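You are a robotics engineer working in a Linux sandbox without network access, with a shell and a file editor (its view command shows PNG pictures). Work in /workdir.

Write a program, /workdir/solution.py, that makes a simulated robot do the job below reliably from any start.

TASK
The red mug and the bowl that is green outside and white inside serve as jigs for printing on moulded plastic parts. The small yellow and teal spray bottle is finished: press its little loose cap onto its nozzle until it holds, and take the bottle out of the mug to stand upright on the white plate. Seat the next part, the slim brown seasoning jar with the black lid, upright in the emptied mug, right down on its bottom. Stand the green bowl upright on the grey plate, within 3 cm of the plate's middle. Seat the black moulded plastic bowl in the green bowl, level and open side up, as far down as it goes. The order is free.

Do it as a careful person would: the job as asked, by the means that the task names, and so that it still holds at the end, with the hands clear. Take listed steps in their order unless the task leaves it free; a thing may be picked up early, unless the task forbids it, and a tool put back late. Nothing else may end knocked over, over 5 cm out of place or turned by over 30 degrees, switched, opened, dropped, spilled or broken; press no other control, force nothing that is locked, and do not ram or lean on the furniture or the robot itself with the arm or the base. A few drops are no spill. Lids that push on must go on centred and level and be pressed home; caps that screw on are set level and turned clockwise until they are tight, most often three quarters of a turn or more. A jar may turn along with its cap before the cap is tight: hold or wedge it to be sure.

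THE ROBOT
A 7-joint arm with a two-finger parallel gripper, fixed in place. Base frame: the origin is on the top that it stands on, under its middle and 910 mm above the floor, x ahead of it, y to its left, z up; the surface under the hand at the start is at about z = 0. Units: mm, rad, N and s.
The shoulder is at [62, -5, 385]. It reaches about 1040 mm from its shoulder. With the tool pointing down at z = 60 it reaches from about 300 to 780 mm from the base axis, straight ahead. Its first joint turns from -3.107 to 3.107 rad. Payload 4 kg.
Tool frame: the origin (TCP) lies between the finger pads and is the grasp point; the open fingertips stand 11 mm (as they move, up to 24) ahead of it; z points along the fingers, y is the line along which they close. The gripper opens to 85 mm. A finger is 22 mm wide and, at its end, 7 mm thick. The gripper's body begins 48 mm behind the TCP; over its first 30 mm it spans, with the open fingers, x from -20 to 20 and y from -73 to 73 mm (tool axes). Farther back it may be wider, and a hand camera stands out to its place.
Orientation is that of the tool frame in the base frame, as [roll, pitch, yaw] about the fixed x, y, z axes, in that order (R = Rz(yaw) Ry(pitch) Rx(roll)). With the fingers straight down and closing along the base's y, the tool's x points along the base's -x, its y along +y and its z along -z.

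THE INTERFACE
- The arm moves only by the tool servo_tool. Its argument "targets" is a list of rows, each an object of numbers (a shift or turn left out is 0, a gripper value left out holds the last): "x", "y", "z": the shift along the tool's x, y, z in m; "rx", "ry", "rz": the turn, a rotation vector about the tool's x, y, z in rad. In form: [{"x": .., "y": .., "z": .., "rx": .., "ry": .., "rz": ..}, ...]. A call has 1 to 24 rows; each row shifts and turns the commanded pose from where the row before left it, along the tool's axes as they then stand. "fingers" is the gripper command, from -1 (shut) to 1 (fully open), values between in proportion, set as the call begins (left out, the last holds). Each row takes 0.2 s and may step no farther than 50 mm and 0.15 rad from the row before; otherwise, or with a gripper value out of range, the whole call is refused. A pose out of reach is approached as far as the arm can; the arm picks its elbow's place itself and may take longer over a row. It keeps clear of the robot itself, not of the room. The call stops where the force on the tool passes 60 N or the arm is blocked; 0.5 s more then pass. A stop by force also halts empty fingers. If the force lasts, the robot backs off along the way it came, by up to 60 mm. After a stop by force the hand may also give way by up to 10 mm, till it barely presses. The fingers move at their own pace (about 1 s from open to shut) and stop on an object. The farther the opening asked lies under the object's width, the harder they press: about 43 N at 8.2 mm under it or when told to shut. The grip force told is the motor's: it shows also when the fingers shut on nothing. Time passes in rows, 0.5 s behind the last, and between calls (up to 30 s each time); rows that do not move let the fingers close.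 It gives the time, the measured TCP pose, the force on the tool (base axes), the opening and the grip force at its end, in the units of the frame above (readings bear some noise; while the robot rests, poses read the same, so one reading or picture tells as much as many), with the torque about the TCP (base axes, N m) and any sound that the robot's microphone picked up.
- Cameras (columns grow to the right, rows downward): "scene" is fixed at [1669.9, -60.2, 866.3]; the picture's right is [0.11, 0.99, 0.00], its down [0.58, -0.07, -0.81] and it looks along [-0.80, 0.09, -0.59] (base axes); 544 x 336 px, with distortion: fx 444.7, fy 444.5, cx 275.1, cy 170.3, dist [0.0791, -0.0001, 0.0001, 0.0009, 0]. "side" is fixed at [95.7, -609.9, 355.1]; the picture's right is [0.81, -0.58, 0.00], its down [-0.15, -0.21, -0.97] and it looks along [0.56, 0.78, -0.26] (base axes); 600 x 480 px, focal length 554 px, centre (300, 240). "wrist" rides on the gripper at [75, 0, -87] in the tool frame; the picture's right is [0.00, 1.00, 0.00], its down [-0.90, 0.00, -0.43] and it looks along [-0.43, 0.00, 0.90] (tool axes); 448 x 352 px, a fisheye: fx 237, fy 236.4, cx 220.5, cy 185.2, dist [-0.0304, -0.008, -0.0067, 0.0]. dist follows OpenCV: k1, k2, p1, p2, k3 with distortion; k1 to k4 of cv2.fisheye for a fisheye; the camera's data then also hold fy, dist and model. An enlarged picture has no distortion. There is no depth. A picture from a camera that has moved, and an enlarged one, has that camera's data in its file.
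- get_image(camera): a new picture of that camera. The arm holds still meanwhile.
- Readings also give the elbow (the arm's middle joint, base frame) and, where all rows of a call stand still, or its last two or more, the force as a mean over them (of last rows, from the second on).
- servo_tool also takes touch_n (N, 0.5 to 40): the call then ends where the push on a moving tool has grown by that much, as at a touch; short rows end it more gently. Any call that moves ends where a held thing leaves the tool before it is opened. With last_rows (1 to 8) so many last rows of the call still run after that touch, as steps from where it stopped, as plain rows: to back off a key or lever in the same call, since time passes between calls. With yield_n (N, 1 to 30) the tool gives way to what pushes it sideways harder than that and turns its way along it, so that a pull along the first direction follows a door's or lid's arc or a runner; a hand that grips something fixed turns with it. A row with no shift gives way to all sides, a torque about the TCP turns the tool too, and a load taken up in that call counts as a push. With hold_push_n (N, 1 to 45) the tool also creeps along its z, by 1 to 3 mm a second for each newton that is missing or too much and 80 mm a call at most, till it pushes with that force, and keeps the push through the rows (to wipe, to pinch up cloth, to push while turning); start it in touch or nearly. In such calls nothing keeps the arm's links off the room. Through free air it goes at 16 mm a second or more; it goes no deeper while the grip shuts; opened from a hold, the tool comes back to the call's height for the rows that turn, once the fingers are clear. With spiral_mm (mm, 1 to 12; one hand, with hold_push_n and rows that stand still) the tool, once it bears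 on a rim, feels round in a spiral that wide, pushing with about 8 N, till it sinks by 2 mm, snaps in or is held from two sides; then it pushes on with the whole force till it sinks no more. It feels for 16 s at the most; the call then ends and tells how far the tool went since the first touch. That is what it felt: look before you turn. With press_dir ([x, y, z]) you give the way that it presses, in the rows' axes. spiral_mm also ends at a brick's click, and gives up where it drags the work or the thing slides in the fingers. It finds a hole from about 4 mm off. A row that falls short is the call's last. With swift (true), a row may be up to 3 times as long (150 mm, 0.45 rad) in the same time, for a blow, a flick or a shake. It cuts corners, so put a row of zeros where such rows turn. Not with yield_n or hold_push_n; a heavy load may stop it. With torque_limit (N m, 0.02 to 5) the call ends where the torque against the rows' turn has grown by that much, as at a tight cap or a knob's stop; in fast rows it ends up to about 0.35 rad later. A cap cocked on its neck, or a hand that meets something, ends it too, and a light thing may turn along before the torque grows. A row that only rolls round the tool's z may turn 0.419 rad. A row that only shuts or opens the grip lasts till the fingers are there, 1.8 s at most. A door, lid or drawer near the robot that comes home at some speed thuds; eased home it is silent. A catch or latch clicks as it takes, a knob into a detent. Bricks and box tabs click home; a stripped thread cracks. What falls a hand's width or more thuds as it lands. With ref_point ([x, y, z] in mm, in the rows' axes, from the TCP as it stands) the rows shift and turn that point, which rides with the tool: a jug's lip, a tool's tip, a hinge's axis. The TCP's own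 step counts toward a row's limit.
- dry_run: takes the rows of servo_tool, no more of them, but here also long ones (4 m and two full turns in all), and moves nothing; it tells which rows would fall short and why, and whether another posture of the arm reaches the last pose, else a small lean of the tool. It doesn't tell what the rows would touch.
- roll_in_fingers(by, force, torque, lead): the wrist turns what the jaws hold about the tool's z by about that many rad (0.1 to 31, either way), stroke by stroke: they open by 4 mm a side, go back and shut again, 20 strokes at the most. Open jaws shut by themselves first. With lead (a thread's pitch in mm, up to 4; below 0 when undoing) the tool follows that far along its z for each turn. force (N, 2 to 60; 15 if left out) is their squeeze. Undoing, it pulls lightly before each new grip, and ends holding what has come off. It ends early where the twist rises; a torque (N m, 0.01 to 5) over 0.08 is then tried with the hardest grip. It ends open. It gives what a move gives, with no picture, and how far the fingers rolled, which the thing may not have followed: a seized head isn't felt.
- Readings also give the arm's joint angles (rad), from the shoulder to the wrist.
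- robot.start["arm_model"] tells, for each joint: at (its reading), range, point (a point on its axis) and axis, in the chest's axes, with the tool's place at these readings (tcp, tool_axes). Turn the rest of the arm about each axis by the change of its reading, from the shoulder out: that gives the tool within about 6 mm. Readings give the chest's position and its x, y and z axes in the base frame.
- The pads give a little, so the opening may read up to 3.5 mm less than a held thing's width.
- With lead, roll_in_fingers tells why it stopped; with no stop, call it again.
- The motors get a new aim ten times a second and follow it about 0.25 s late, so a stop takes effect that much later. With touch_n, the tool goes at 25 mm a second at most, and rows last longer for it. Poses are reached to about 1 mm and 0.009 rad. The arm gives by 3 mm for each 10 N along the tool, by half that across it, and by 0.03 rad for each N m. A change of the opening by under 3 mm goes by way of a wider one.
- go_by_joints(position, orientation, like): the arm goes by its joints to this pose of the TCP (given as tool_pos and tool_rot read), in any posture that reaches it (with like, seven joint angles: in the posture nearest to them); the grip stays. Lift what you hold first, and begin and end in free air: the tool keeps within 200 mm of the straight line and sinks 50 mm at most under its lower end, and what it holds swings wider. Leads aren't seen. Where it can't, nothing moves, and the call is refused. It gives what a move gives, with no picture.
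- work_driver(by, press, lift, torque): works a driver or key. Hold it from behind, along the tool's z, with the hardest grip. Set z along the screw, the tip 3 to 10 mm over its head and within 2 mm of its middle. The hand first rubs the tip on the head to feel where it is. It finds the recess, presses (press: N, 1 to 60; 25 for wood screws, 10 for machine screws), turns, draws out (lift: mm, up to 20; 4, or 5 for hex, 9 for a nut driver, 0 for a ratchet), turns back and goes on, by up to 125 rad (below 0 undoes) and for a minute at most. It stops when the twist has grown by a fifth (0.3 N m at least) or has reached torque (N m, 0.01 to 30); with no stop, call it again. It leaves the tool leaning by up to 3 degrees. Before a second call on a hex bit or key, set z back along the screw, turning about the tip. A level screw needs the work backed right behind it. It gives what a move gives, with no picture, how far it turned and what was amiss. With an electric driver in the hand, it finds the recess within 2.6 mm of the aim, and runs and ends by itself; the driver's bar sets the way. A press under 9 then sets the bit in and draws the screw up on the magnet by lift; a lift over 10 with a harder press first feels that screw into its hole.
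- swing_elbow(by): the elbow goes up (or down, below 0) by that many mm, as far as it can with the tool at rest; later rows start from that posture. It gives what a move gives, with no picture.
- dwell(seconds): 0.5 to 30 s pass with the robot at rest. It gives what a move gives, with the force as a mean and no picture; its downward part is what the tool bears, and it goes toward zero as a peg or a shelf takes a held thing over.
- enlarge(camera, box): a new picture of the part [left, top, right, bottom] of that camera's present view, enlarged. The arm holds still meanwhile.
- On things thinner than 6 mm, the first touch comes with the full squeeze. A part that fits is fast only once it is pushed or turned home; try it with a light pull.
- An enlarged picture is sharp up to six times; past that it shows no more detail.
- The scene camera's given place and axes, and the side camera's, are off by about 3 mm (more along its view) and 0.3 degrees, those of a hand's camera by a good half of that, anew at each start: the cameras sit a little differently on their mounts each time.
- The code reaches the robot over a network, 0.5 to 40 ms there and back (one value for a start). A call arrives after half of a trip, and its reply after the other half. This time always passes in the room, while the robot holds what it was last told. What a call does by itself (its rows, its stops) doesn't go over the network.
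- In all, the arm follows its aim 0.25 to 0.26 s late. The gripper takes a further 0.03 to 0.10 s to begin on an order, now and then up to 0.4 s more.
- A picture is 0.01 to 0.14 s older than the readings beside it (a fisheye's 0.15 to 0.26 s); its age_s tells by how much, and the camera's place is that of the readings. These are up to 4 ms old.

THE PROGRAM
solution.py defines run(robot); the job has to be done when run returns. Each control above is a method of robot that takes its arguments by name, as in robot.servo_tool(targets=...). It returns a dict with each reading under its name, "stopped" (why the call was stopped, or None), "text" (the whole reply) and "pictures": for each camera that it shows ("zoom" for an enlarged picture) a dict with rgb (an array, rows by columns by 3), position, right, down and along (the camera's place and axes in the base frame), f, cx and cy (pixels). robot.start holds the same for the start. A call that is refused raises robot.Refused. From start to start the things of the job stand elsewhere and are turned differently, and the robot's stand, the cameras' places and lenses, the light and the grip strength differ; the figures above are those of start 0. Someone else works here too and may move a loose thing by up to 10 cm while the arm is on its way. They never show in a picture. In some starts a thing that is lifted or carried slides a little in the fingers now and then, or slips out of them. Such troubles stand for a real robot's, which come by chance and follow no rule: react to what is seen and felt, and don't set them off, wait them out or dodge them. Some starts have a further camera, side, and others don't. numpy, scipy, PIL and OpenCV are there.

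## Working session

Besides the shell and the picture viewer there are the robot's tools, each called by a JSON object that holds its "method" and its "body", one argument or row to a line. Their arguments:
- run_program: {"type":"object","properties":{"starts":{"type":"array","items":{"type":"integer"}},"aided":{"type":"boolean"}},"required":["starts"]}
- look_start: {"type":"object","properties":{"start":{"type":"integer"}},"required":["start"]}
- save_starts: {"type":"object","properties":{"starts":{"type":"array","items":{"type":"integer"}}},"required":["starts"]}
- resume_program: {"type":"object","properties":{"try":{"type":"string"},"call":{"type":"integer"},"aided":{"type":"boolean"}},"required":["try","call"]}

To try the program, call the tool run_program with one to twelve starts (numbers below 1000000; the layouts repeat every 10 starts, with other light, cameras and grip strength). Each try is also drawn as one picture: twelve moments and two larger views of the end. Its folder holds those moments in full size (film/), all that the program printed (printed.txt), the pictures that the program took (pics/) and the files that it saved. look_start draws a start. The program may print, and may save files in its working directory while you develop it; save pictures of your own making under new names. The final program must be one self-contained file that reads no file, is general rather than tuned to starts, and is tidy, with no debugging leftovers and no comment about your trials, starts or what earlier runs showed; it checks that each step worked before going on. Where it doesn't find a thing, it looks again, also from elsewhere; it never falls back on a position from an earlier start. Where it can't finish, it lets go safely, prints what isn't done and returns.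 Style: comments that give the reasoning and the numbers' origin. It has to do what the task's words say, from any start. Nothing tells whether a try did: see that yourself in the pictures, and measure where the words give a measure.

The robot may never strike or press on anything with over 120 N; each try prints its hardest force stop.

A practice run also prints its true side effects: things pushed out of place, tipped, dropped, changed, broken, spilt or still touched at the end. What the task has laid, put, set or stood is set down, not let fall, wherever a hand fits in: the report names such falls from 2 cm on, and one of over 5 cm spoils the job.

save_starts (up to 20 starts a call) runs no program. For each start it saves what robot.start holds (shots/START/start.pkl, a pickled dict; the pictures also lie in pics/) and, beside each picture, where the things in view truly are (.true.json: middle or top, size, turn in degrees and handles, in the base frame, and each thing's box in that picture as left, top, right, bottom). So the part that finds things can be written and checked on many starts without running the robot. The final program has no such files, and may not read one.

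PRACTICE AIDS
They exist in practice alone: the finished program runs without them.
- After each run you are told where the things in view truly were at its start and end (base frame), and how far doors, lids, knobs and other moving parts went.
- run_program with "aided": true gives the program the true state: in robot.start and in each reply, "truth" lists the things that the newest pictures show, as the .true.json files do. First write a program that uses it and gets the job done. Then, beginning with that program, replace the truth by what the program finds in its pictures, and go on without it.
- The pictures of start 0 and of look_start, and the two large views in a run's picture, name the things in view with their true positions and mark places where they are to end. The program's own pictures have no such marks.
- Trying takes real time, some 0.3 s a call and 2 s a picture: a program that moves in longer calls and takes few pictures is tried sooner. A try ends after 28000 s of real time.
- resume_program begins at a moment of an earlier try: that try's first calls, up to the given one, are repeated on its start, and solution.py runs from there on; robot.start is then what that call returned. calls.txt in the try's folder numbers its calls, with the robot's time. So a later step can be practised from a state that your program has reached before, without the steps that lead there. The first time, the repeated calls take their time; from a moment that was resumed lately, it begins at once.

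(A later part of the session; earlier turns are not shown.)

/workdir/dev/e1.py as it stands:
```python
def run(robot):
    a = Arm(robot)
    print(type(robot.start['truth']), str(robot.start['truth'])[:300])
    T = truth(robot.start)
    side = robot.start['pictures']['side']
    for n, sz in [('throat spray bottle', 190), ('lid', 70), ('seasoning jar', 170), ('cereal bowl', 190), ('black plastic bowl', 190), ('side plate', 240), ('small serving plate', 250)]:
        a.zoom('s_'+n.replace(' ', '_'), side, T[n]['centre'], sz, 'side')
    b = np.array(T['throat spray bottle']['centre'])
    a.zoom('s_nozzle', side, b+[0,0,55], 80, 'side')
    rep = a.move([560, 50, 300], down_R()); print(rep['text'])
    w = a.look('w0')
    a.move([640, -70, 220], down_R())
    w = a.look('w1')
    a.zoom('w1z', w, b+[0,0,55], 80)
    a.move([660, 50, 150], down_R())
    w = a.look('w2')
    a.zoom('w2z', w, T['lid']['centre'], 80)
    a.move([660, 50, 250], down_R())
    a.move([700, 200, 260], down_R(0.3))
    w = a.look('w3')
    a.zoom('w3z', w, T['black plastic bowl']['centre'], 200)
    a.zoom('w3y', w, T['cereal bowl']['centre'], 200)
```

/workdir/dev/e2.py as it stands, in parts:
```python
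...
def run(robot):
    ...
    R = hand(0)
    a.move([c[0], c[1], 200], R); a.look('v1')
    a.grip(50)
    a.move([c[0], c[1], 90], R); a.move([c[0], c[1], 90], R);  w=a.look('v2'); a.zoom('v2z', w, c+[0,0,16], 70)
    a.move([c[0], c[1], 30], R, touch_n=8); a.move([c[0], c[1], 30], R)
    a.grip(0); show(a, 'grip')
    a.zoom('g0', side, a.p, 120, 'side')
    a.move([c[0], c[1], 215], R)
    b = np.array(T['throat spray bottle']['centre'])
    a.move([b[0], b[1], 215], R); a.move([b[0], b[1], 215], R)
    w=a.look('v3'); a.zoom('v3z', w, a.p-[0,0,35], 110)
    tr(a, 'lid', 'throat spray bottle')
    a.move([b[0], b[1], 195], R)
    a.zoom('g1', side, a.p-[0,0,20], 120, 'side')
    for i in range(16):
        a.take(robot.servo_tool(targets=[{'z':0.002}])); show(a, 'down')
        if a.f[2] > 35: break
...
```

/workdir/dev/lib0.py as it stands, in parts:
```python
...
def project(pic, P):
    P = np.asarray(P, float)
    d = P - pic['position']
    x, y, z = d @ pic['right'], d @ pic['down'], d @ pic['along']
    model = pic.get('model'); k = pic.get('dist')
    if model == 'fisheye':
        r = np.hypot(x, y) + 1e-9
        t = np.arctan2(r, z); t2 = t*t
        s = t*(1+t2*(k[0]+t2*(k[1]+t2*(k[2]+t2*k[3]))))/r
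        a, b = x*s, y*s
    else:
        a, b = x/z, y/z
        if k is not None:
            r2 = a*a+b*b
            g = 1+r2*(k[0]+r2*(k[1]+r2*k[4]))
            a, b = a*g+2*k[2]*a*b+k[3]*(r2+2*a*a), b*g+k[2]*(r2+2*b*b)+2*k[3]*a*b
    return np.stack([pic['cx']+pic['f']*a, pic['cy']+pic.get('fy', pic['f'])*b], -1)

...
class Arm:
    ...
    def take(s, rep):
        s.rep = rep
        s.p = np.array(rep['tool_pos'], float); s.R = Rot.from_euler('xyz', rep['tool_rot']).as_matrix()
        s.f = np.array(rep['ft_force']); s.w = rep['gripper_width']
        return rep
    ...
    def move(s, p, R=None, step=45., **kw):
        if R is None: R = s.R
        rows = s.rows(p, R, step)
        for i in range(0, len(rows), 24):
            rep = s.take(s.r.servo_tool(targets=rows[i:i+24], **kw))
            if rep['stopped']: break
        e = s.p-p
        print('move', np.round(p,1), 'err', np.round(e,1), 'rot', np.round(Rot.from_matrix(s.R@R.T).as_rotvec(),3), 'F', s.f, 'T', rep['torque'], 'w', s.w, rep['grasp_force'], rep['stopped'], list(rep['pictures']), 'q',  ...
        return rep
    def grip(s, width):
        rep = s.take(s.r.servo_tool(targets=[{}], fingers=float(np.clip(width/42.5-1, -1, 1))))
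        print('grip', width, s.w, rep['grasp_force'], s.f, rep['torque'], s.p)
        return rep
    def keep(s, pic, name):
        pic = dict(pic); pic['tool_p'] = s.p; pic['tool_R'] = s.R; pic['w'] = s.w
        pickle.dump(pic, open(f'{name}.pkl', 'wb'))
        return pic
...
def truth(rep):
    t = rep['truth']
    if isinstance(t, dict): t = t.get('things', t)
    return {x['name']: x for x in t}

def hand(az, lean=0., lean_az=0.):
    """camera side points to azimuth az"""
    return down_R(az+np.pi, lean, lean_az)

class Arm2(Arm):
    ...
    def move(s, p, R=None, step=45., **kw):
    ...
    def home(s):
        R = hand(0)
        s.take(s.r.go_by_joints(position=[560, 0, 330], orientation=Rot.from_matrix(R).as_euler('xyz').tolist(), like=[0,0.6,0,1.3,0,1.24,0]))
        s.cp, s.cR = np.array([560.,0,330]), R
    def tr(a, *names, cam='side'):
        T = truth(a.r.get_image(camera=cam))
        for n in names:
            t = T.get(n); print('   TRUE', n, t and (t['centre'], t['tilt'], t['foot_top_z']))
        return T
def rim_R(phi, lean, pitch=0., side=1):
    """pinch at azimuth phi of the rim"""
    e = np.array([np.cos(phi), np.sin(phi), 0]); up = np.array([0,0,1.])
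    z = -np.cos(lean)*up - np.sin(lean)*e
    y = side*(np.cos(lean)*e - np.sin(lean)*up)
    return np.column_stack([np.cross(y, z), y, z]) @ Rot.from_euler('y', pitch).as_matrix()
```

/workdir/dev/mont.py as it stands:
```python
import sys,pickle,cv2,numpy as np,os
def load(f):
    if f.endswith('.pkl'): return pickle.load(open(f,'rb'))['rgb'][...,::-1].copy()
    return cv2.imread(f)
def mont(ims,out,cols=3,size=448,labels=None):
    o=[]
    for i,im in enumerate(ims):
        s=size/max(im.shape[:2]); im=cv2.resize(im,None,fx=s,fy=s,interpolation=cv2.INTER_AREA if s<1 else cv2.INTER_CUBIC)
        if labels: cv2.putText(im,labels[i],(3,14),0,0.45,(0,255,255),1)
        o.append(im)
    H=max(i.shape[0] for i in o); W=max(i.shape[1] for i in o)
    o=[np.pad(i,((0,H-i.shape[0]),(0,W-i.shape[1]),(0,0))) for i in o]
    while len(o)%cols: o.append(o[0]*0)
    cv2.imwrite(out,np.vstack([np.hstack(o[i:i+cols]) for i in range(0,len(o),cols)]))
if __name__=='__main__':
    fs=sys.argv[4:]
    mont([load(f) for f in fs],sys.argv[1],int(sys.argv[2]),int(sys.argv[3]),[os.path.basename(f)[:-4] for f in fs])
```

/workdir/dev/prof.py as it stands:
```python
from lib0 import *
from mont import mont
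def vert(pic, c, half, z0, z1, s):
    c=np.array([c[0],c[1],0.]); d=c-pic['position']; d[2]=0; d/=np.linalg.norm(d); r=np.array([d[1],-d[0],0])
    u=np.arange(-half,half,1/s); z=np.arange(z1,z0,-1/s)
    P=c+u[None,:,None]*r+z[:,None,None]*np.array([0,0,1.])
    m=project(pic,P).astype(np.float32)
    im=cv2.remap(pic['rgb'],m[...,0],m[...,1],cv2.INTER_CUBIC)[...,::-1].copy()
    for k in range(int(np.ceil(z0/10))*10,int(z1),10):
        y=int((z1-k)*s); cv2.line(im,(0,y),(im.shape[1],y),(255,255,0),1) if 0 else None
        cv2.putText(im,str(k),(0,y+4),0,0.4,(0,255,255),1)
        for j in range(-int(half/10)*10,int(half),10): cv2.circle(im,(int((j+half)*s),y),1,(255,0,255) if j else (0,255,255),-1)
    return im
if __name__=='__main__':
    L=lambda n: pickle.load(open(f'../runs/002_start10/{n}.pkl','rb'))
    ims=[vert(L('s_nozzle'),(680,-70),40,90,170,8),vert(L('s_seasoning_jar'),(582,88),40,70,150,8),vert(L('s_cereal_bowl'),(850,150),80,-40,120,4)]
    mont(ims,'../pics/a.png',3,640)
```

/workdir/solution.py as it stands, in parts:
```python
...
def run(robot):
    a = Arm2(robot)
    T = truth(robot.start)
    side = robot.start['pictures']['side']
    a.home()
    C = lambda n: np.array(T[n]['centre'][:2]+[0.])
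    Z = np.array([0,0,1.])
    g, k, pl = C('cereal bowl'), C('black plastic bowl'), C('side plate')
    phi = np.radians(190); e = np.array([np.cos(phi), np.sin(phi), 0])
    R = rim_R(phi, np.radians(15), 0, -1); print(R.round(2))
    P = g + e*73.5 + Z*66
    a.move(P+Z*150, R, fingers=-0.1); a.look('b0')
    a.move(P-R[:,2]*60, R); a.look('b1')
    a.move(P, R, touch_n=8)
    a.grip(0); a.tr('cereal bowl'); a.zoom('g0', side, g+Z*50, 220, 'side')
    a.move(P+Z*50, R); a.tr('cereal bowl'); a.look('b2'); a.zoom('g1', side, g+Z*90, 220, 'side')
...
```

View /workdir/pics/a.png

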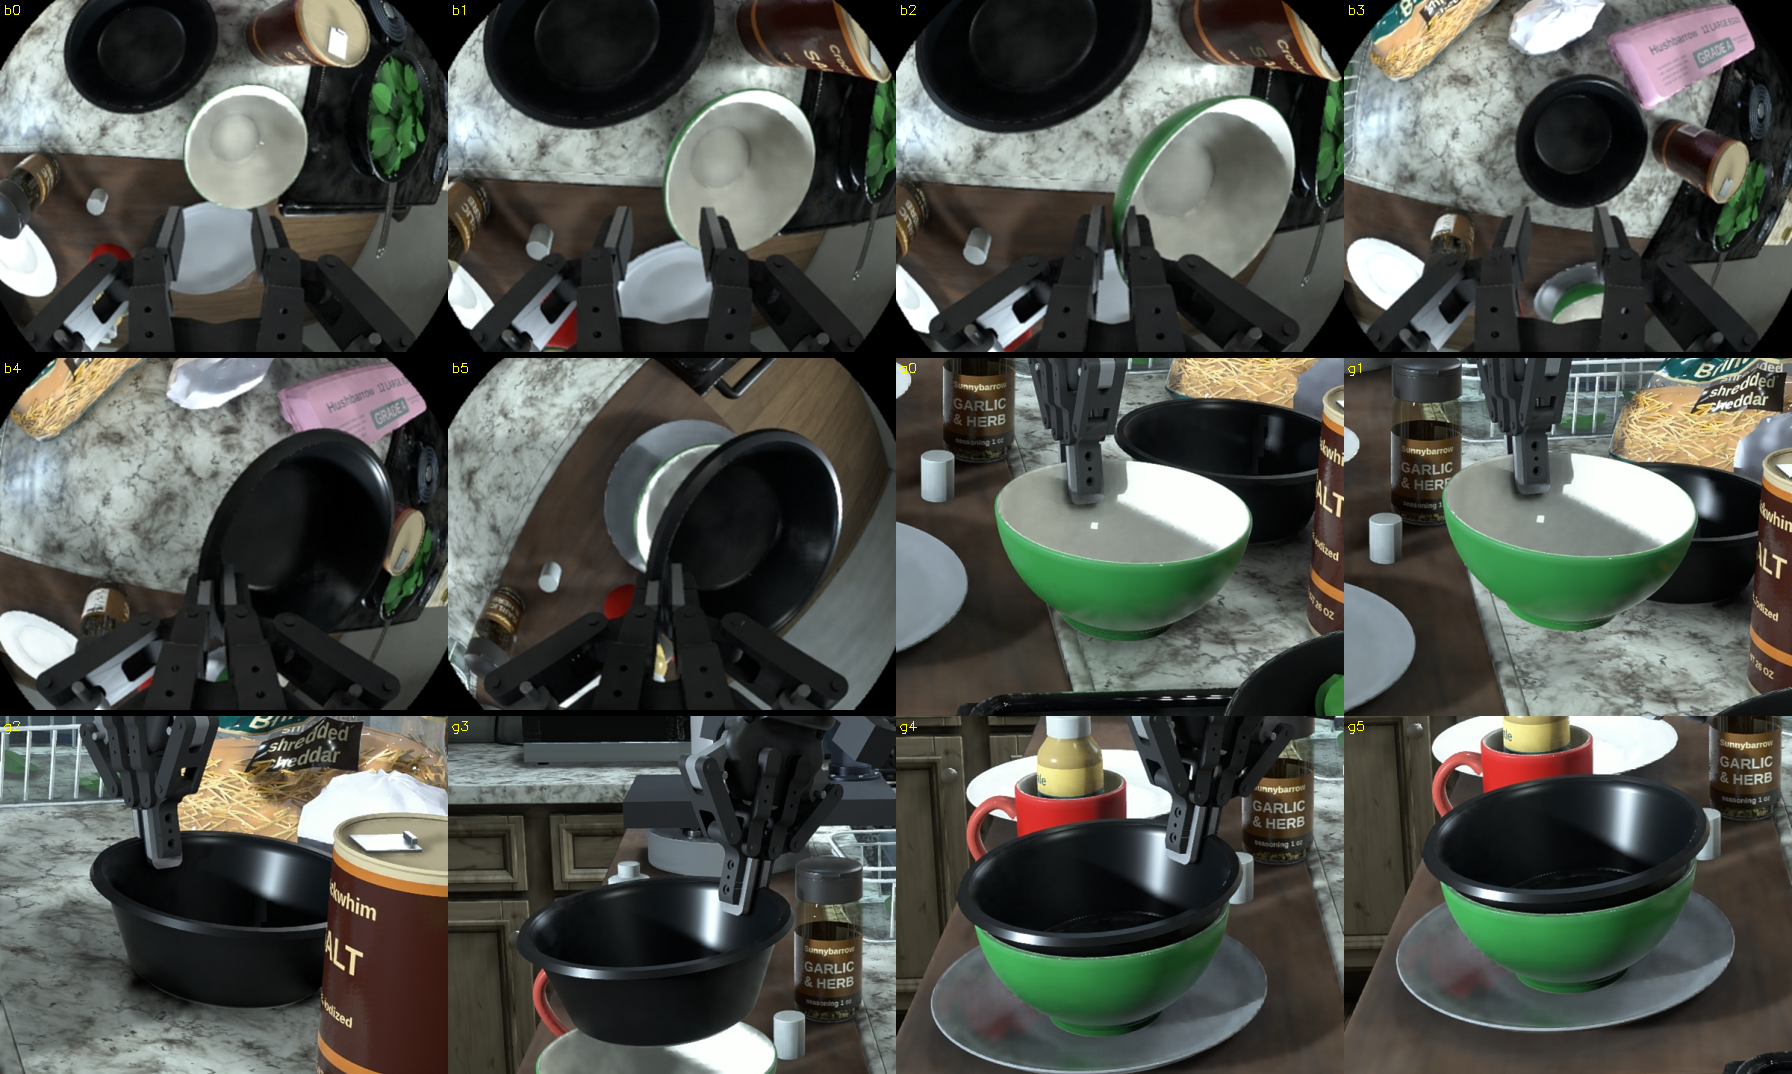

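```bash
cd /workdir/dev; cat > p2.py <<'EOF'
from prof import *
def tool_plane(pic,p,R,ax,half,z0,z1,s):
    u=np.arange(-half,half,1/s); z=np.arange(z0,z1,1/s)
    P=p+u[None,:,None]*R[:,ax]+z[:,None,None]*R[:,2]
    m=project(pic,P).astype(np.float32)
    im=cv2.remap(pic['rgb'],m[...,0],m[...,1],cv2.INTER_CUBIC)[...,::-1].copy()
    im=(255*(im/255.)**0.6).astype(np.uint8)
    for k in range(z0,z1,20):
        y=int((k-z0)*s); cv2.putText(im,str(k),(0,y+4),0,0.4,(0,255,255),1)
        for j in range(-half,half,20): cv2.circle(im,(int((j+half)*s),y),1,(255,0,255) if j else (0,255,255),-1)
    return im
ims=[]
for s,ax in ((8,0),(10,1)):
    st=pickle.load(open(f'../shots/{s}/start.pkl','rb'))
    ims.append(tool_plane(st['pictures']['side'],np.array(st['tool_pos']),Rot.from_euler('xyz',st['tool_rot']).as_matrix(),ax,120,-200,40,2.6))
L=lambda n: pickle.load(open(f'../runs/004_start10/{n}.pkl','rb'))
ims.append(vert(L('g3'),(843,-37),80,60,220,4))
mont(ims,'../pics/a.png',3,640)
EOF
python3 p2.py
```

```text
(no output)
```

View /workdir/pics/a.png

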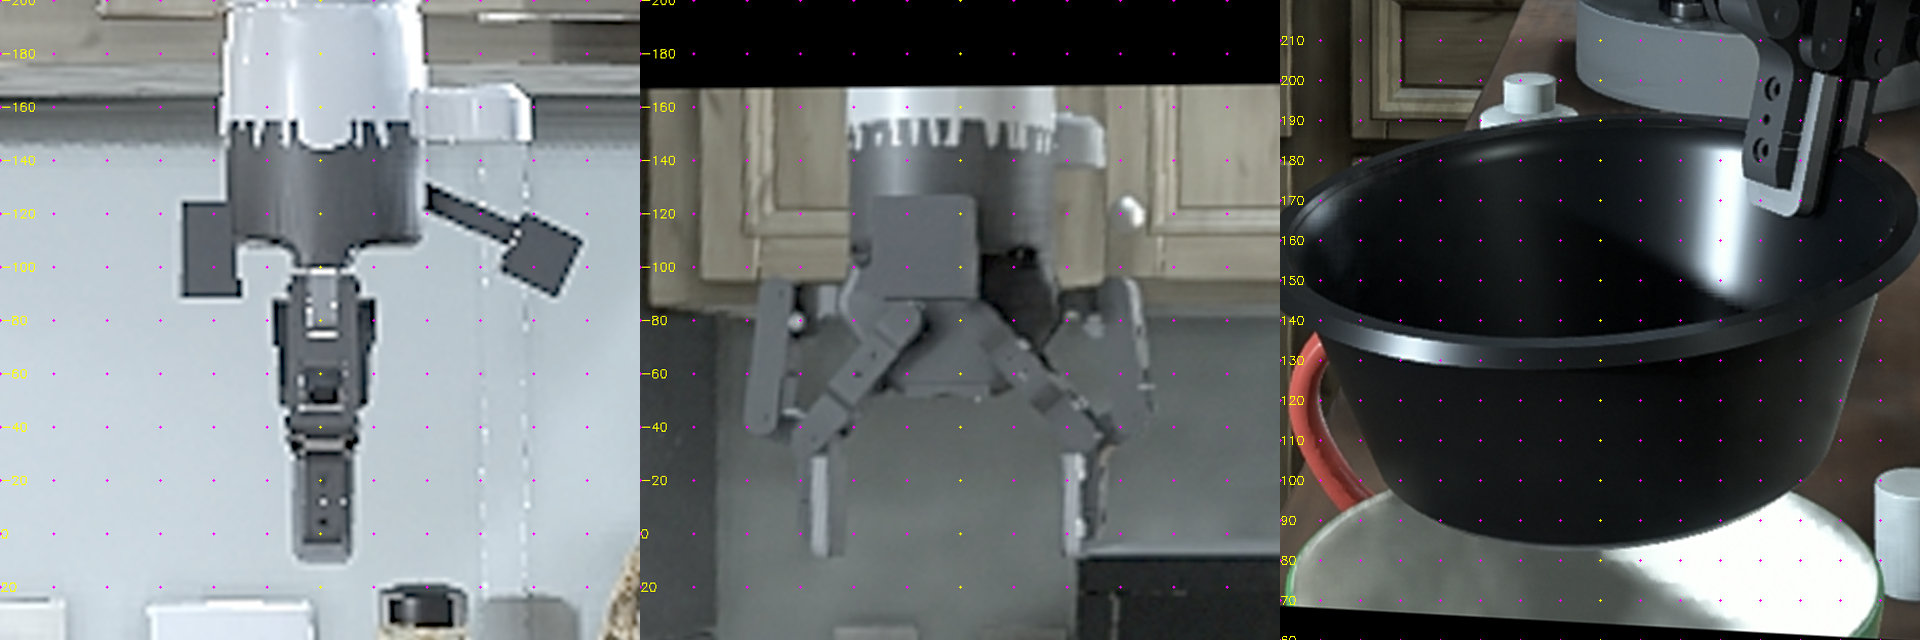

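```bash
cd /workdir/dev; cat > e4.py <<'EOF'
Z = np.array([0,0,1.])
NAMES = dict(cap='lid', bottle='throat spray bottle', jar='seasoning jar', mug='mug', green='cereal bowl', black='black plastic bowl', white='small serving plate', grey='side plate')
SIZE = dict(cap=(12,32), bottle=(24,180), jar=(30,140), mug=(40,95), green=(75,74), black=(80,59), white=(110,25), grey=(100,20))
SH = np.array([60,0,385.])
def reach(p,R): return 735-np.linalg.norm(p-309.5*R[:,2]-SH)
def spheres(w):
    h=w/2; S=[]
    for s in (-1,1):
        S+=[(0,s*(h+4),12,11),(0,s*(h+7),-10,13),(0,s*(h+18),-38,16),(0,s*(h/2+38),-60,18),(0,s*58,-82,18)]
    S+=[(0,0,-75,26),(0,0,-110,40),(83,0,-104,22),(-41,0,-107,24),(0,0,-160,48),(0,0,-220,48)]
    return np.array(S,float)
def clear(p,R,w,obs):
    S=spheres(w); P=p+S[:,:3]@R.T; best=99
    for c,r,h in obs:
        dr=np.linalg.norm(P[:,:2]-c[:2],axis=1)-r; dz=P[:,2]-h
        d=np.where((dr>0)&(dz>0),np.hypot(dr,dz),np.maximum(dr,dz))-S[:,3]
        best=min(best,d.min())
    return best
class A(Arm2):
    T = {}
    def take(s, rep):
        Arm2.take(s, rep)
        if 'truth' in rep:
            for n,t in truth(rep).items():
                if n in NAMES.values():
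                    o = s.T.get(n)
                    if o and n != getattr(s,'held',None) and np.linalg.norm(np.subtract(o['centre'], t['centre'])) > 6: print('   !!! MOVED', n, o['centre'], t['centre'], t['tilt'], 't', rep['t'], 'tool', s.p)
                s.T[n] = t
        return rep
    def look(s, name, cam='wrist'):
        rep = s.take(s.r.get_image(camera=cam)); s.n += 1
        pic = dict(rep['pictures'][cam]); pic['truth'] = dict(s.T); pic['held'] = getattr(s,'held',None)
        return s.keep(pic, '%02d_%s' % (s.n, name))
    def zoom(s, name, base, P, size, cam='wrist'):
        c = project(base, P); h = max(38, size/2/np.linalg.norm(np.asarray(P)-base['position'])*base['f'])
        H, W = base['rgb'].shape[:2]
        box = [max(0,c[0]-h), max(0,c[1]-h), min(W,c[0]+h), min(H,c[1]+h)]
        pic = dict(s.r.enlarge(camera=cam, box=[int(round(b)) for b in box])['pictures']['zoom']); pic['truth'] = dict(s.T); pic['held'] = getattr(s,'held',None)
        return s.keep(pic, '%02d_%s_z' % (s.n, name))
    def C(s, n): return np.array(s.T[NAMES[n]]['centre'][:2]+[0.])
    def obs(s, *skip): return [(s.C(n), *SIZE[n]) for n in SIZE if n not in skip and NAMES[n] in s.T]
    def show(a, tag):
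        r=a.rep; h = getattr(a,'held',None); x=''
        if h: t=a.T[h]; x='inhand %s tilt %s' % (np.round(a.R.T@(np.array(t['centre'])-a.p),0), t['tilt'])
        print(tag, 'F', a.f, 'w', a.w, (r['stopped'] or '')[:70], [l for l in r['text'].split('\n') if l.startswith('heard')] or '', x)
def top_R(a, n, z, w, skip, want=0):
    best=None
    for az in np.radians(np.arange(-105,106,15)):
        R=hand(az); p=a.C(n)+Z*z
        sc=min(clear(p,R,w,a.obs(*skip)),25)-2*abs(az-want)
        if n=='jar' and 'mug' not in skip:
            yaw=np.radians(a.T[NAMES['jar']]['yaw']); sc-=30*abs(np.cos(az-yaw))
        if best is None or sc>best[0]: best=(sc,R)
    return best[1]
def fetch(a, n, z, w, skip, hover):
    R = top_R(a, n, z, w, skip)
    for i in range(3):
        c = a.C(n)
        a.move(a.cp*[1,1,0]+Z*max(a.cp[2], 240)); a.move(c+Z*240, R, fingers=w/42.5-1)
        a.look(n+'_far')
        if np.linalg.norm(a.C(n)-c)>5: continue
        a.move(c+Z*hover, R); p=a.look(n+'_near'); a.zoom(n, p, c+Z*z, 90)
        if np.linalg.norm(a.C(n)-c)<5: break
    a.move(c+Z*z, R, touch_n=8); a.grip(0); a.held = NAMES[n]
def rim_plan(a, n, to, r, z, z2, skip):
    best=None
    for side in (-1,1):
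      for pitch in np.radians([0,-10,10,-20,20,-30,30]):
        out=[]
        for c,zz,sk in ((a.C(n),z,(n,)),(a.C(to),z2,(n,)+skip)):
            b=None; base=np.arctan2(-c[1],60-c[0])
            for d in np.radians(np.arange(-80,81,10)):
                phi=base+d; R=rim_R(phi,np.radians(15),pitch,side); p=c+r*np.array([np.cos(phi),np.sin(phi),0])+Z*zz
                sc=min(clear(p,R,36,a.obs(*sk)),25)+3*min(reach(p,R)-15,0)+3*min(reach(p+Z*100,R)-8,0)-4*abs(d)
                if b is None or sc>b[0]: b=(sc,phi,R)
            out.append(b)
        sc=out[0][0]+out[1][0]-20*abs(pitch)
        if best is None or sc>best[0]: best=(sc,out,pitch,side)
    print('plan',n,best[0],np.degrees([best[1][0][1],best[1][1][1],best[2]]),best[3],best[1][0][0],best[1][1][0])
    return best[1]
def run(robot):
    A.T = {}
    a = A(robot)
    a.home()
    a.move([700,100,300], hand(0.15, 0.35, 0.15)); a.look('survey')
    a.move([520,80,330], hand(0.15, 0.2, 0.15)); a.look('survey')
    fetch(a, 'cap', 30, 50, ('cap',), 90)
    a.move(a.cp+Z*40); p=a.look('cap_held')
    R = hand(0)
    a.move(a.cp*[1,1,0]+Z*225); a.move(a.C('bottle')+Z*225, R); p=a.look('nozzle'); a.zoom('nozzle', p, a.p-Z*35, 110)
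    a.move(a.C('bottle')+Z*200, R); a.move(a.C('bottle')+Z*170, R, touch_n=18)
    a.grip(50); a.held=None; a.move(a.cp+Z*60); a.look('capped')
    fetch(a, 'bottle', 156, 60, ('cap','bottle','mug'), 220)
    a.move(a.cp+Z*110); a.look('bottle_held')
    a.move(a.C('white')+Z*266); a.look('white')
    a.move(a.C('white')+Z*180); a.look('white'); a.move(a.C('white')+Z*140, touch_n=4)
    a.grip(60); a.held=None; a.move(a.cp+Z*80); a.look('bottle_set')
    fetch(a, 'jar', 116, 85, ('jar',), 180)
    a.move(a.cp+Z*40); a.look('jar_held')
    R = top_R(a, 'mug', 123, 85, ('jar','mug'))
    a.move(a.cp*[1,1,0]+Z*250); a.move(a.C('mug')+Z*250-R[:,0]*70, R); a.look('mug')
    a.move(a.C('mug')+Z*225, R); a.look('mug')
    a.move(a.C('mug')+Z*110, R, touch_n=6)
    a.grip(85); a.held=None; a.move(a.cp+Z*90); a.look('jar_set')
    for n,to,r,z,z2,skip,lift in (('green','grey',73.5,66,72,('grey',),50),('black','green',70,69,104,('grey','green'),90)):
        for i in range(3):
            (_,phi,R),(_,phi2,R2) = rim_plan(a,n,to,r,z,z2,skip)
            c=a.C(n); P=c+r*np.array([np.cos(phi),np.sin(phi),0])+Z*z
            a.move(a.cp*[1,1,0]+Z*max(a.cp[2], 215)); a.move(P*[1,1,0]+Z*215, R, fingers=-0.15); p=a.look(n+'_far'); a.zoom(n, p, c+Z*60, 200)
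            if np.linalg.norm(a.C(n)-c)>5: continue
            a.move(P-R[:,2]*55, R); a.look(n+'_near')
            if np.linalg.norm(a.C(n)-c)<5: break
        a.move(P,R,touch_n=8); a.grip(0); a.held=NAMES[n]
        a.move(P+Z*lift); p=a.look(n+'_held'); a.zoom(n+'_held', p, c+Z*(z+lift), 230)
        e=np.array([np.cos(phi2),np.sin(phi2),0])
        a.move(a.C(to)+r*e+Z*(z+lift),R2); a.look(to)
        a.move(a.C(to)+r*e+Z*(z2-15),R2,touch_n=5)
        a.grip(30); a.held=None
        a.move(a.cp-R2[:,2]*55); a.move(a.cp*[1,1,0]+Z*215); p=a.look(n+'_set'); a.zoom(n+'_set', p, a.C(n)+Z*80, 200)
    a.move([700,100,300], hand(0.15, 0.35, 0.15)); a.look('end')
    a.move([520,80,330], hand(0.15, 0.2, 0.15)); a.look('end')
    for n in NAMES: t=a.T[NAMES[n]]; print('END', n, t['centre'], t['tilt'], t['foot_top_z'])
EOF
cat lib0.py e4.py > ../solution.py
```

```text
(no output)
```

{"method": "run_program", "body": {
  "starts": [0,2],
  "aided": true
}}

```text
start 0: the program crashed; ended at 9 s after 3 calls; force stops 0; side effects: none; picture: runs/005_start0/film.png
truly, at the start (base frame, mm): throat spray bottle middle [680.0, -70.0, 83.0], turned 0.0 degrees; small serving plate middle [464.0, -74.0, 13.0], turned 4.0 degrees; seasoning jar middle [582.0, 88.0, 63.0], turned 87.0 degrees; mug middle [680.0, -88.0, 48.0], turned -90.0 degrees; cereal bowl middle [850.0, 150.0, 34.0], turned 0.0 degrees; side plate middle [840.0, -40.0, 10.0], turned 0.0 degrees; black plastic bowl middle [712.0, 257.0, 30.0], turned 0.0 degrees; seasoning jar flip lid middle [582.0, 88.0, 130.0], turned to -0.0 degrees (shut 0.0, open 150.0); lid middle [670.0, 50.0, 16.0], turned 0.0 degrees
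truly, at the end (base frame, mm): throat spray bottle middle [680.0, -70.0, 83.0], turned 0.0 degrees; small serving plate middle [464.0, -74.0, 13.0], turned 4.0 degrees; seasoning jar middle [582.0, 88.0, 63.0], turned 87.0 degrees; mug middle [680.0, -88.0, 48.0], turned -90.0 degrees; cereal bowl middle [850.0, 150.0, 34.0], turned 0.0 degrees; side plate middle [840.0, -40.0, 10.0], turned 0.0 degrees; black plastic bowl middle [712.0, 257.0, 30.0], turned 0.0 degrees; seasoning jar flip lid middle [582.0, 88.0, 130.0], turned to -0.0 degrees (shut 0.0, open 150.0); lid middle [670.0, 50.0, 16.0], turned 0.0 degrees; salt canister spout middle [880.0, 279.0, 137.0], turned to -0.0 degrees (shut 0.0, open 60.0); salt canister middle [880.0, 300.0, 69.0], turned 0.0 degrees; crumpled clear bag middle [628.0, 387.0, 41.0]; bag of shredded cheese middle [494.0, 388.0, 54.0]; spinach leaf middle [1058.0, 217.0, 63.0], turned -163.0 degrees; spinach leaf middle [1065.0, 218.0, 65.0], turned -166.0 degrees
truly, parts that move: seasoning jar flip lid turns from 0 (shut) to 150 (open) degrees: -0 at the start, -0 to -0 on the way, -0 at the end; salt canister spout turns from 0 (shut) to 60 (open) degrees: -0 at the start, -0 to -0 on the way, -0 at the end
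move [700. 100. 300.] err [ 0.5 -0.1 -0.2] rot [-0.     0.005 -0.001] F [ 0.  -0.5  0.1] w 85.2   
Traceback (most recent call last):
  File "solution.py", line 203, in run
    a.move([700,100,300], hand(0.15, 0.35, 0.15)); a.look('survey')
                                                   ~~~~~~^^^^^^^^^^
  File "solution.py", line 149, in look
    rep = s.take(s.r.get_image(camera=cam)); s.n += 1
  File "solution.py", line 140, in take
    Arm2.take(s, rep)
    ~~~~~~~~~^^^^^^^^
  File "solution.py", line 34, in take
    s.p = np.array(rep['tool_pos'], float); s.R = Rot.from_euler('xyz', rep['tool_rot']).as_matrix()
                   ~~~^^^^^^^^^^^^
KeyError: 'tool_pos'

start 2: the program crashed; ended at 9 s after 3 calls; force stops 0; side effects: none; picture: runs/005_start2/film.png
truly, at the start (base frame, mm): throat spray bottle middle [730.0, -20.0, 83.0], turned 0.0 degrees; small serving plate middle [335.0, -17.0, 13.0], turned -172.0 degrees; seasoning jar middle [604.0, 231.0, 63.0], turned -104.0 degrees; mug middle [730.0, -38.0, 48.0], turned -90.0 degrees; cereal bowl middle [900.0, 200.0, 34.0], turned 0.0 degrees; side plate middle [890.0, 10.0, 10.0], turned 0.0 degrees; black plastic bowl middle [762.0, 307.0, 30.0], turned 0.0 degrees; seasoning jar flip lid middle [604.0, 231.0, 130.0], turned to -0.0 degrees (shut 0.0, open 150.0); clear salad tub middle [360.0, 317.0, 43.0], turned 95.0 degrees; bag of shredded cheese middle [544.0, 438.0, 54.0]; spinach leaf middle [390.0, 313.0, 8.0], turned 90.0 degrees; spinach leaf middle [328.0, 246.0, 9.0], turned 21.0 degrees; spinach leaf middle [338.0, 398.0, 9.0], turned 160.0 degrees; short pepper oil bottle middle [369.0, 606.0, 126.0], turned 50.0 degrees; crumpled clear bag middle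 [678.0, 437.0, 41.0]
truly, at the end (base frame, mm): throat spray bottle middle [730.0, -20.0, 83.0], turned 0.0 degrees; small serving plate middle [335.0, -17.0, 13.0], turned -172.0 degrees; seasoning jar middle [604.0, 231.0, 63.0], turned -104.0 degrees; mug middle [730.0, -38.0, 48.0], turned -90.0 degrees; cereal bowl middle [900.0, 200.0, 34.0], turned 0.0 degrees; side plate middle [890.0, 10.0, 10.0], turned 0.0 degrees; black plastic bowl middle [762.0, 307.0, 30.0], turned 0.0 degrees; seasoning jar flip lid middle [604.0, 231.0, 130.0], turned to -0.0 degrees (shut 0.0, open 150.0); lid middle [720.0, 100.0, 16.0], turned 0.0 degrees; salt canister spout middle [930.0, 329.0, 137.0], turned to -0.0 degrees (shut 0.0, open 60.0); salt canister middle [930.0, 350.0, 69.0], turned 0.0 degrees; crumpled clear bag middle [678.0, 437.0, 41.0]; egg middle [818.0, 410.0, 33.0], turned 1.0 degrees; bag of shredded cheese middle [544.0, 438.0, 54.0]
truly, parts that move: seasoning jar flip lid turns from 0 (shut) to 150 (open) degrees: -0 at the start, -0 to -0 on the way, -0 at the end; salt canister spout turns from 0 (shut) to 60 (open) degrees: -0 at the start, -0 to -0 on the way, -0 at the end
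move [700. 100. 300.] err [-0.2  1.1 -1.5] rot [0.003 0.003 0.004] F [-0.1  0.3  0.7] w 85.2   
Traceback (most recent call last):
  File "solution.py", line 203, in run
    a.move([700,100,300], hand(0.15, 0.35, 0.15)); a.look('survey')
                                                   ~~~~~~^^^^^^^^^^
  File "solution.py", line 149, in look
    rep = s.take(s.r.get_image(camera=cam)); s.n += 1
  File "solution.py", line 140, in take
    Arm2.take(s, rep)
    ~~~~~~~~~^^^^^^^^
  File "solution.py", line 34, in take
    s.p = np.array(rep['tool_pos'], float); s.R = Rot.from_euler('xyz', rep['tool_rot']).as_matrix()
                   ~~~^^^^^^^^^^^^
KeyError: 'tool_pos'
```

```bash
cd /workdir; d=$(ls -d runs/* | tail -1); sed -e 's/err .* F/F/' $d/printed.txt | cut -c1-200
```

```text
move [700. 100. 300.] F [-0.1  0.3  0.7] w 85.2   
Traceback (most recent call last):
  File "solution.py", line 203, in run
    a.move([700,100,300], hand(0.15, 0.35, 0.15)); a.look('survey')
                                                   ~~~~~~^^^^^^^^^^
  File "solution.py", line 149, in look
    rep = s.take(s.r.get_image(camera=cam)); s.n += 1
  File "solution.py", line 140, in take
    Arm2.take(s, rep)
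    ~~~~~~~~~^^^^^^^^
  File "solution.py", line 34, in take
    s.p = np.array(rep['tool_pos'], float); s.R = Rot.from_euler('xyz', rep['tool_rot']).as_matrix()
                   ~~~^^^^^^^^^^^^
KeyError: 'tool_pos'
```

```bash
cd /workdir/dev; sed -i "s/        Arm2.take(s, rep)/        if 'tool_pos' in rep: Arm2.take(s, rep)/; s/'t', rep\['t'\], 'tool'/'t', s.rep['t'], 'tool'/" e4.py; cat lib0.py e4.py > ../solution.py
```

```text
(no output)
```

{"method": "run_program", "body": {
  "starts": [2],
  "aided": true
}}

```text
start 2: the program ran to its end; ended at 105 s after 103 calls; force stops 0; side effects: none; picture: runs/006_start2/film.png
truly, at the start (base frame, mm): throat spray bottle middle [730.0, -20.0, 83.0], turned 0.0 degrees; small serving plate middle [335.0, -17.0, 13.0], turned -172.0 degrees; seasoning jar middle [604.0, 231.0, 63.0], turned -104.0 degrees; mug middle [730.0, -38.0, 48.0], turned -90.0 degrees; cereal bowl middle [900.0, 200.0, 34.0], turned 0.0 degrees; side plate middle [890.0, 10.0, 10.0], turned 0.0 degrees; black plastic bowl middle [762.0, 307.0, 30.0], turned 0.0 degrees; seasoning jar flip lid middle [604.0, 231.0, 130.0], turned to -0.0 degrees (shut 0.0, open 150.0); clear salad tub middle [360.0, 317.0, 43.0], turned 95.0 degrees; bag of shredded cheese middle [544.0, 438.0, 54.0]; spinach leaf middle [390.0, 313.0, 8.0], turned 90.0 degrees; spinach leaf middle [328.0, 246.0, 9.0], turned 21.0 degrees; spinach leaf middle [338.0, 398.0, 9.0], turned 160.0 degrees; short pepper oil bottle middle [369.0, 606.0, 126.0], turned 50.0 degrees; crumpled clear bag middle [678.0, 437.0, 41.0]
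truly, at the end (base frame, mm): throat spray bottle middle [335.0, -17.0, 82.0], turned 0.0 degrees; small serving plate middle [335.0, -17.0, 13.0], turned -171.0 degrees; seasoning jar middle [731.0, 6.0, 127.0], turned -87.0 degrees; mug middle [730.0, -38.0, 48.0], turned -90.0 degrees; cereal bowl middle [894.0, 8.0, 40.0], turned -52.0 degrees; side plate middle [890.0, 10.0, 10.0], turned 0.0 degrees; black plastic bowl middle [893.0, 9.0, 64.0], turned -54.0 degrees; lid middle [335.0, -17.0, 166.0], turned 15.0 degrees; seasoning jar flip lid middle [733.0, 51.0, 176.0], turned to -0.0 degrees (shut 0.0, open 150.0); spinach leaf middle [328.0, 246.0, 9.0], turned 21.0 degrees; clear salad tub middle [360.0, 317.0, 43.0], turned 95.0 degrees; spinach leaf middle [390.0, 313.0, 8.0], turned 90.0 degrees
truly, parts that move: seasoning jar flip lid turns from 0 (shut) to 150 (open) degrees: -0 at the start, -0 to 0.1 on the way, -0 at the end; salt canister spout turns from 0 (shut) to 60 (open) degrees: -0 at the start, -0 to -0 on the way, -0 at the end; egg carton lid turns from 0 (shut) to 165 (open) degrees: 6.9 at the start, 6.9 to 6.9 on the way, 6.9 at the end
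: the force on the tool changed by as much as was aske  inhand [ 0. 62. 51.] tilt 2
grip 30 29.5 0.0 [-0.2 -0.4  0.6] [0.0, 0.01, 0.01] [832.3  56.2  74.8]
move [821.1  65.3 127.8] err [-0.3 -1.8 -1.2] rot [ 0.002 -0.001  0.   ] F [-0.1  0.   1.2] w 29.5   
move [821.1  65.3 215. ] err [ 1.4 -2.1 -0.4] rot [ 0.004 -0.003  0.   ] F [-0.3  0.  -0.2] w 29.5   
plan black 47.90560489760681 [-156.37918602 -209.16968451    0.        ] -1 25.0 22.905604897606803
move [821.1  65.3 215. ] err [ 1.1 -1.6 -1.2] rot [ 0.002 -0.002  0.   ] F [-0.4  0.4 -0.2] w 29.5   
   !!! MOVED lid [335.0, -17.0, 166.0] [674.0, 615.0, 83.0] 0 t 86.4 tool [697.9 278.8 212.8]
move [697.9 279.  215. ] err [ 0.  -0.2 -2.2] rot [-0.  0. -0.] F [-0.2  0.5 -1.1] w 36.7   
move [684.8 273.2 122.1] err [ 0.5 -0.2 -0.6] rot [ 0.002 -0.003 -0.002] F [-0.1  0.   0.6] w 36.7   
move [697.9 279.   69. ] err [ 0.3 -2.2 -0.6] rot [ 0.002 -0.001 -0.001] F [ 0.8 -1.1 -0.6] w 36.7   
grip 0 5.7 34.7 [0.  0.  2.3] [0.13, -0.29, 0.03] [698.9 277.3  69.8]
move [697.9 279.  159. ] err [ 0.4 -0.8 -1.6] rot [ 0.002  0.001 -0.   ] F [ 0.   0.1 -0.4] w 5.1   inhand [ 0. 59. 61.] tilt 4
move [826.9  46.1 159. ] err [ 1.1 -1.2  0.7] rot [0.    0.    0.003] F [-1.   0.3  0.5] w 5.1   inhand [ 0. 59. 61.] tilt 4
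   !!! MOVED cereal bowl [888.0, 12.0, 40.0] [894.0, 8.0, 40.0] 0 t 98.7 tool [828.   44.2 105.5]
move [826.9  46.1  89. ] err [ 1.1 -1.9 16.5] rot [-0.007 -0.008  0.003] F [ 1.  -0.6 -0.2] w 5.1 stopped in row 2: the force on the tool changed by as much as was aske  inhand [ 1. 60. 60.] tilt 3
grip 30 29.9 0.1 [-0.1 -0.2  0.2] [0.01, -0.01, 0.03] [828.   44.2 105.4]
move [815.6  51.1 158.6] err [-0.7  0.6 -0.8] rot [ 0.004 -0.001  0.002] F [-0.5 -0.1  0. ] w 29.9   
move [815.6  51.1 215. ] err [-0.3  1.4 -0.1] rot [ 0.004 -0.001  0.002] F [ 0.4  0.2 -0.6] w 29.9   
   !!! MOVED lid [674.0, 615.0, 83.0] [335.0, -17.0, 166.0] 0 t 103.6 tool [698.9 100.6 298.3]
move [700. 100. 300.] err [-1.1  0.6 -1.7] rot [ 0.002 -0.001 -0.   ] F [ 0.1  1.1 -0.3] w 29.9   
move [520.  80. 330.] err [-1.5  0.2 -0.3] rot [-0.001 -0.003 -0.002] F [-1.3  0.1  0.3] w 29.9   
END cap [335.0, -17.0, 166.0] 0 [150.0, 182.0]
END bottle [335.0, -17.0, 82.0] 0 [6.0, 158.0]
END jar [731.0, 6.0, 127.0] 43 [59.0, 194.0]
END mug [730.0, -38.0, 48.0] 0 [0.0, 95.0]
END green [894.0, 8.0, 40.0] 0 [6.0, 74.0]
END black [893.0, 9.0, 64.0] 3 [29.0, 99.0]
END white [335.0, -17.0, 13.0] 0 [0.0, 25.0]
END grey [890.0, 10.0, 10.0] 0 [0.0, 20.0]
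```

```bash
cd /workdir; d=$(ls -d runs/* | tail -1); sed -e 's/err .* F/F/' $d/printed.txt | cut -c1-200
```

```text
move [700. 100. 300.] F [-0.1  0.3  0.7] w 85.2   
move [520.  80. 330.] F [-1.1 -0.5  0.4] w 85.2   
move [520.  80. 330.] F [ 0.   0.7 -1. ] w 85.2   
move [720. 100. 240.] F [ 0.   0.1 -0.8] w 50.5   
move [720. 100.  90.] F [ 0.  -0.7  0. ] w 50.5   
move [720. 100.  30.] F [-0.1  0.4  0.6] w 50.5   
grip 0 24.1 36.4 [-0.2  0.1  0.2] [0.01, -0.02, 0.0] [720.7 100.7  29. ]
move [720. 100.  70.] F [-0.7 -0.6 -1.2] w 24.1   inhand [-0.  0. 13.] tilt 0
move [720. 100. 225.] F [ 0.2  0.1 -0.2] w 24.1   inhand [-0. -1. 13.] tilt 0
move [730. -20. 225.] F [0.1 0.8 0.2] w 24.1   inhand [-0. -0. 13.] tilt 0
move [730. -20. 200.] F [ 0.6 -0.3 -0.9] w 24.1   inhand [-0.  0. 13.] tilt 0
move [730. -20. 170.] F [-3.1 -0.4 13.5] w 24.1  ['heard: snap'] inhand [-0.  0. 13.] tilt 0
grip 50 49.7 0.1 [1.  0.3 0.7] [-0.01, 0.01, -0.01] [732.  -19.8 179.6]
move [730. -20. 230.] F [-0.4  0.4 -0.9] w 50.2   
move [730. -20. 240.] F [0.2 0.5 0.4] w 50.2   
move [731. -20. 240.] F [0.  0.2 0.4] w 60.5   
move [731. -20. 220.] F [-0.5 -0.5  0.7] w 60.5   
move [731. -20. 156.] F [ 0.1 -0.5  0.1] w 59.9   
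grip 0 31.1 36.5 [0.4 0.6 1. ] [0.04, -0.04, -0.01] [731.6 -19.9 156.2]
   !!! MOVED lid [731.0, -20.0, 167.0] [730.0, -20.0, 277.0] 0 t 36.9 tool [731.2 -20.4 266.1]
move [731. -20. 266.] F [-0.1  0.3 -1.6] w 31.1   inhand [-1. -0. 73.] tilt 0
   !!! MOVED lid [730.0, -20.0, 277.0] [334.0, -16.0, 277.0] 0 t 39.4 tool [335.  -16.6 266.8]
move [335. -17. 266.] F [-0.7  0.1 -2.1] w 31.1   inhand [-1.  0. 73.] tilt 0
   !!! MOVED lid [334.0, -16.0, 277.0] [335.0, -17.0, 192.0] 0 t 40.4 tool [335.2 -16.4 181.5]
move [335. -17. 180.] F [-0.4 -0.5 -1.7] w 31.1   inhand [-1.  1. 74.] tilt 0
   !!! MOVED lid [335.0, -17.0, 192.0] [335.0, -17.0, 166.0] 0 t 42.3 tool [336.  -16.9 155.5]
move [335. -17. 140.] F [-0.1  0.3 -0.6] w 31.1 stopped in row 1: the force on the tool changed by as much as was aske  inhand [-1.  0. 74.] tilt 0
grip 60 60.0 0.0 [-0.3  0.   0.4] [0.01, 0.0, -0.05] [336.  -16.9 155.5]
move [336.  -16.9 235.5] F [-0.3 -0.4  0.2] w 60.0   
move [336.  -16.9 240. ] F [-0.5 -0.6 -0.4] w 60.0   
move [604. 231. 240.] F [ 0.9  0.2 -1.2] w 84.8   
move [604. 231. 180.] F [ 0.  -0.5  0.6] w 84.8   
move [604. 231. 116.] F [ 0.2  0.1 -0.5] w 84.8   
grip 0 56.9 36.3 [-0.2  0.1  0.6] [0.01, 0.02, -0.02] [603.4 230.6 115.4]
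move [604. 231. 156.] F [ 0.4 -0.3 -1.1] w 56.9   inhand [ 1. -1. 52.] tilt 0
move [604. 231. 250.] F [-0.1  0.3 -0.9] w 56.9   inhand [ 1. -1. 52.] tilt 0
move [660. -38. 250.] F [-0.4  0.8 -1. ] w 56.9   inhand [ 1. -1. 52.] tilt 1
move [730. -38. 225.] F [-0.8  0.  -0.2] w 56.9   inhand [ 0. -1. 52.] tilt 1
move [730. -38. 110.] F [-0.1  0.1  0. ] w 56.9 stopped in row 1: the force on the tool changed by as much as was aske  inhand [-0. -0. 53.] tilt 1
grip 85 85.2 0.0 [ 0.2 -0.3 -0.1] [0.01, -0.01, -0.02] [729.4 -37.3 210.4]
   !!! MOVED seasoning jar [729.0, -30.0, 156.0] [734.0, 5.0, 126.0] 42 t 63.6 tool [728.1 -37.2 300.1]
move [729.4 -37.3 300.5] F [0.5 0.2 0. ] w 85.2   
plan green 47.135685656255234 [-166.60750225 -219.3097228     0.        ] -1 25.0 22.135685656255237
move [729.4 -37.3 300.5] F [ 0.3 -0.3  0.1] w 85.2   
move [828.5 183.  215. ] F [ 0.1 -0.6 -0.6] w 36.0   
move [814.7 179.7 119.1] F [-0.9 -0.1 -0.1] w 36.0   
move [828.5 183.   66. ] F [ 0.3 -0.2  0.1] w 36.0   
grip 0 11.8 36.6 [ 1.5  1.6 -0.4] [0.08, -0.02, -0.01] [828.3 182.2  64.7]
move [828.5 183.  116. ] F [ 1.1 -0.1 -2.8] w 11.8   inhand [ 0. 61. 52.] tilt 4
move [833.1  56.6 116. ] F [-0.3 -0.1 -4.6] w 11.8   inhand [ 1. 62. 52.] tilt 4
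move [833.1  56.6  57. ] F [ 0.8 -0.6 -1.6] w 11.8 stopped in row 2: the force on the tool changed by as much as was aske  inhand [ 0. 62. 51.] tilt 2
grip 30 29.5 0.0 [-0.2 -0.4  0.6] [0.0, 0.01, 0.01] [832.3  56.2  74.8]
move [821.1  65.3 127.8] F [-0.1  0.   1.2] w 29.5   
move [821.1  65.3 215. ] F [-0.3  0.  -0.2] w 29.5   
plan black 47.90560489760681 [-156.37918602 -209.16968451    0.        ] -1 25.0 22.905604897606803
move [821.1  65.3 215. ] F [-0.4  0.4 -0.2] w 29.5   
   !!! MOVED lid [335.0, -17.0, 166.0] [674.0, 615.0, 83.0] 0 t 86.4 tool [697.9 278.8 212.8]
move [697.9 279.  215. ] F [-0.2  0.5 -1.1] w 36.7   
move [684.8 273.2 122.1] F [-0.1  0.   0.6] w 36.7   
move [697.9 279.   69. ] F [ 0.8 -1.1 -0.6] w 36.7   
grip 0 5.7 34.7 [0.  0.  2.3] [0.13, -0.29, 0.03] [698.9 277.3  69.8]
move [697.9 279.  159. ] F [ 0.   0.1 -0.4] w 5.1   inhand [ 0. 59. 61.] tilt 4
move [826.9  46.1 159. ] F [-1.   0.3  0.5] w 5.1   inhand [ 0. 59. 61.] tilt 4
   !!! MOVED cereal bowl [888.0, 12.0, 40.0] [894.0, 8.0, 40.0] 0 t 98.7 tool [828.   44.2 105.5]
move [826.9  46.1  89. ] F [ 1.  -0.6 -0.2] w 5.1 stopped in row 2: the force on the tool changed by as much as was aske  inhand [ 1. 60. 60.] tilt 3
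grip 30 29.9 0.1 [-0.1 -0.2  0.2] [0.01, -0.01, 0.03] [828.   44.2 105.4]
move [815.6  51.1 158.6] F [-0.5 -0.1  0. ] w 29.9   
move [815.6  51.1 215. ] F [ 0.4  0.2 -0.6] w 29.9   
   !!! MOVED lid [674.0, 615.0, 83.0] [335.0, -17.0, 166.0] 0 t 103.6 tool [698.9 100.6 298.3]
move [700. 100. 300.] F [ 0.1  1.1 -0.3] w 29.9   
move [520.  80. 330.] F [-1.3  0.1  0.3] w 29.9   
END cap [335.0, -17.0, 166.0] 0 [150.0, 182.0]
END bottle [335.0, -17.0, 82.0] 0 [6.0, 158.0]
END jar [731.0, 6.0, 127.0] 43 [59.0, 194.0]
END mug [730.0, -38.0, 48.0] 0 [0.0, 95.0]
END green [894.0, 8.0, 40.0] 0 [6.0, 74.0]
END black [893.0, 9.0, 64.0] 3 [29.0, 99.0]
END white [335.0, -17.0, 13.0] 0 [0.0, 25.0]
END grey [890.0, 10.0, 10.0] 0 [0.0, 20.0]
```

```bash
cd /workdir/dev; python3 - <<'EOF'
s=open('e4.py').read()
s=s.replace("    def C(s, n): return np.array(s.T[NAMES[n]]['centre'][:2]+[0.])","""    def C(s, n):
        t = s.T[NAMES[n]]; c = np.array(t['centre'][:2]+[0.]); y = np.radians(t['yaw'])
        return c - (n=='mug')*18.5*np.array([np.cos(y), np.sin(y), 0])""")
s=s.replace("if o and n != getattr(s,'held',None) and","if o and n != getattr(s,'held',None) and not (n=='lid' and getattr(s,'held',None)==NAMES['bottle']) and")
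s=s.replace("a.move(a.C('mug')+Z*110, R, touch_n=6)","a.move(a.C('mug')+Z*140, R); a.move(a.C('mug')+Z*110, R, touch_n=6)")
s=s.replace("    for n in NAMES: t=a.T[NAMES[n]]; print('END', n, t['centre'], t['tilt'], t['foot_top_z'])","    print('END', [(n, a.T[NAMES[n]]['tilt']) for n in NAMES])\n    print('\\n'*1000)")
open('e4.py','w').write(s)
s=open('lib0.py').read()
s=s.replace("return {x['name']: x for x in t}","return {x['name']: x for x in t if not (x['name']=='lid' and x['centre'][1]>480)}")
open('lib0.py','w').write(s)
EOF
sed -i "s/    print('\\\\n'\*1000)/    print(' '*1500)/" e4.py; tail -3 e4.py; cat lib0.py e4.py > ../solution.py
```

```text
    a.move([520,80,330], hand(0.15, 0.2, 0.15)); a.look('end')
    print('END', [(n, a.T[NAMES[n]]['tilt']) for n in NAMES])
    print(' '*1500)
```

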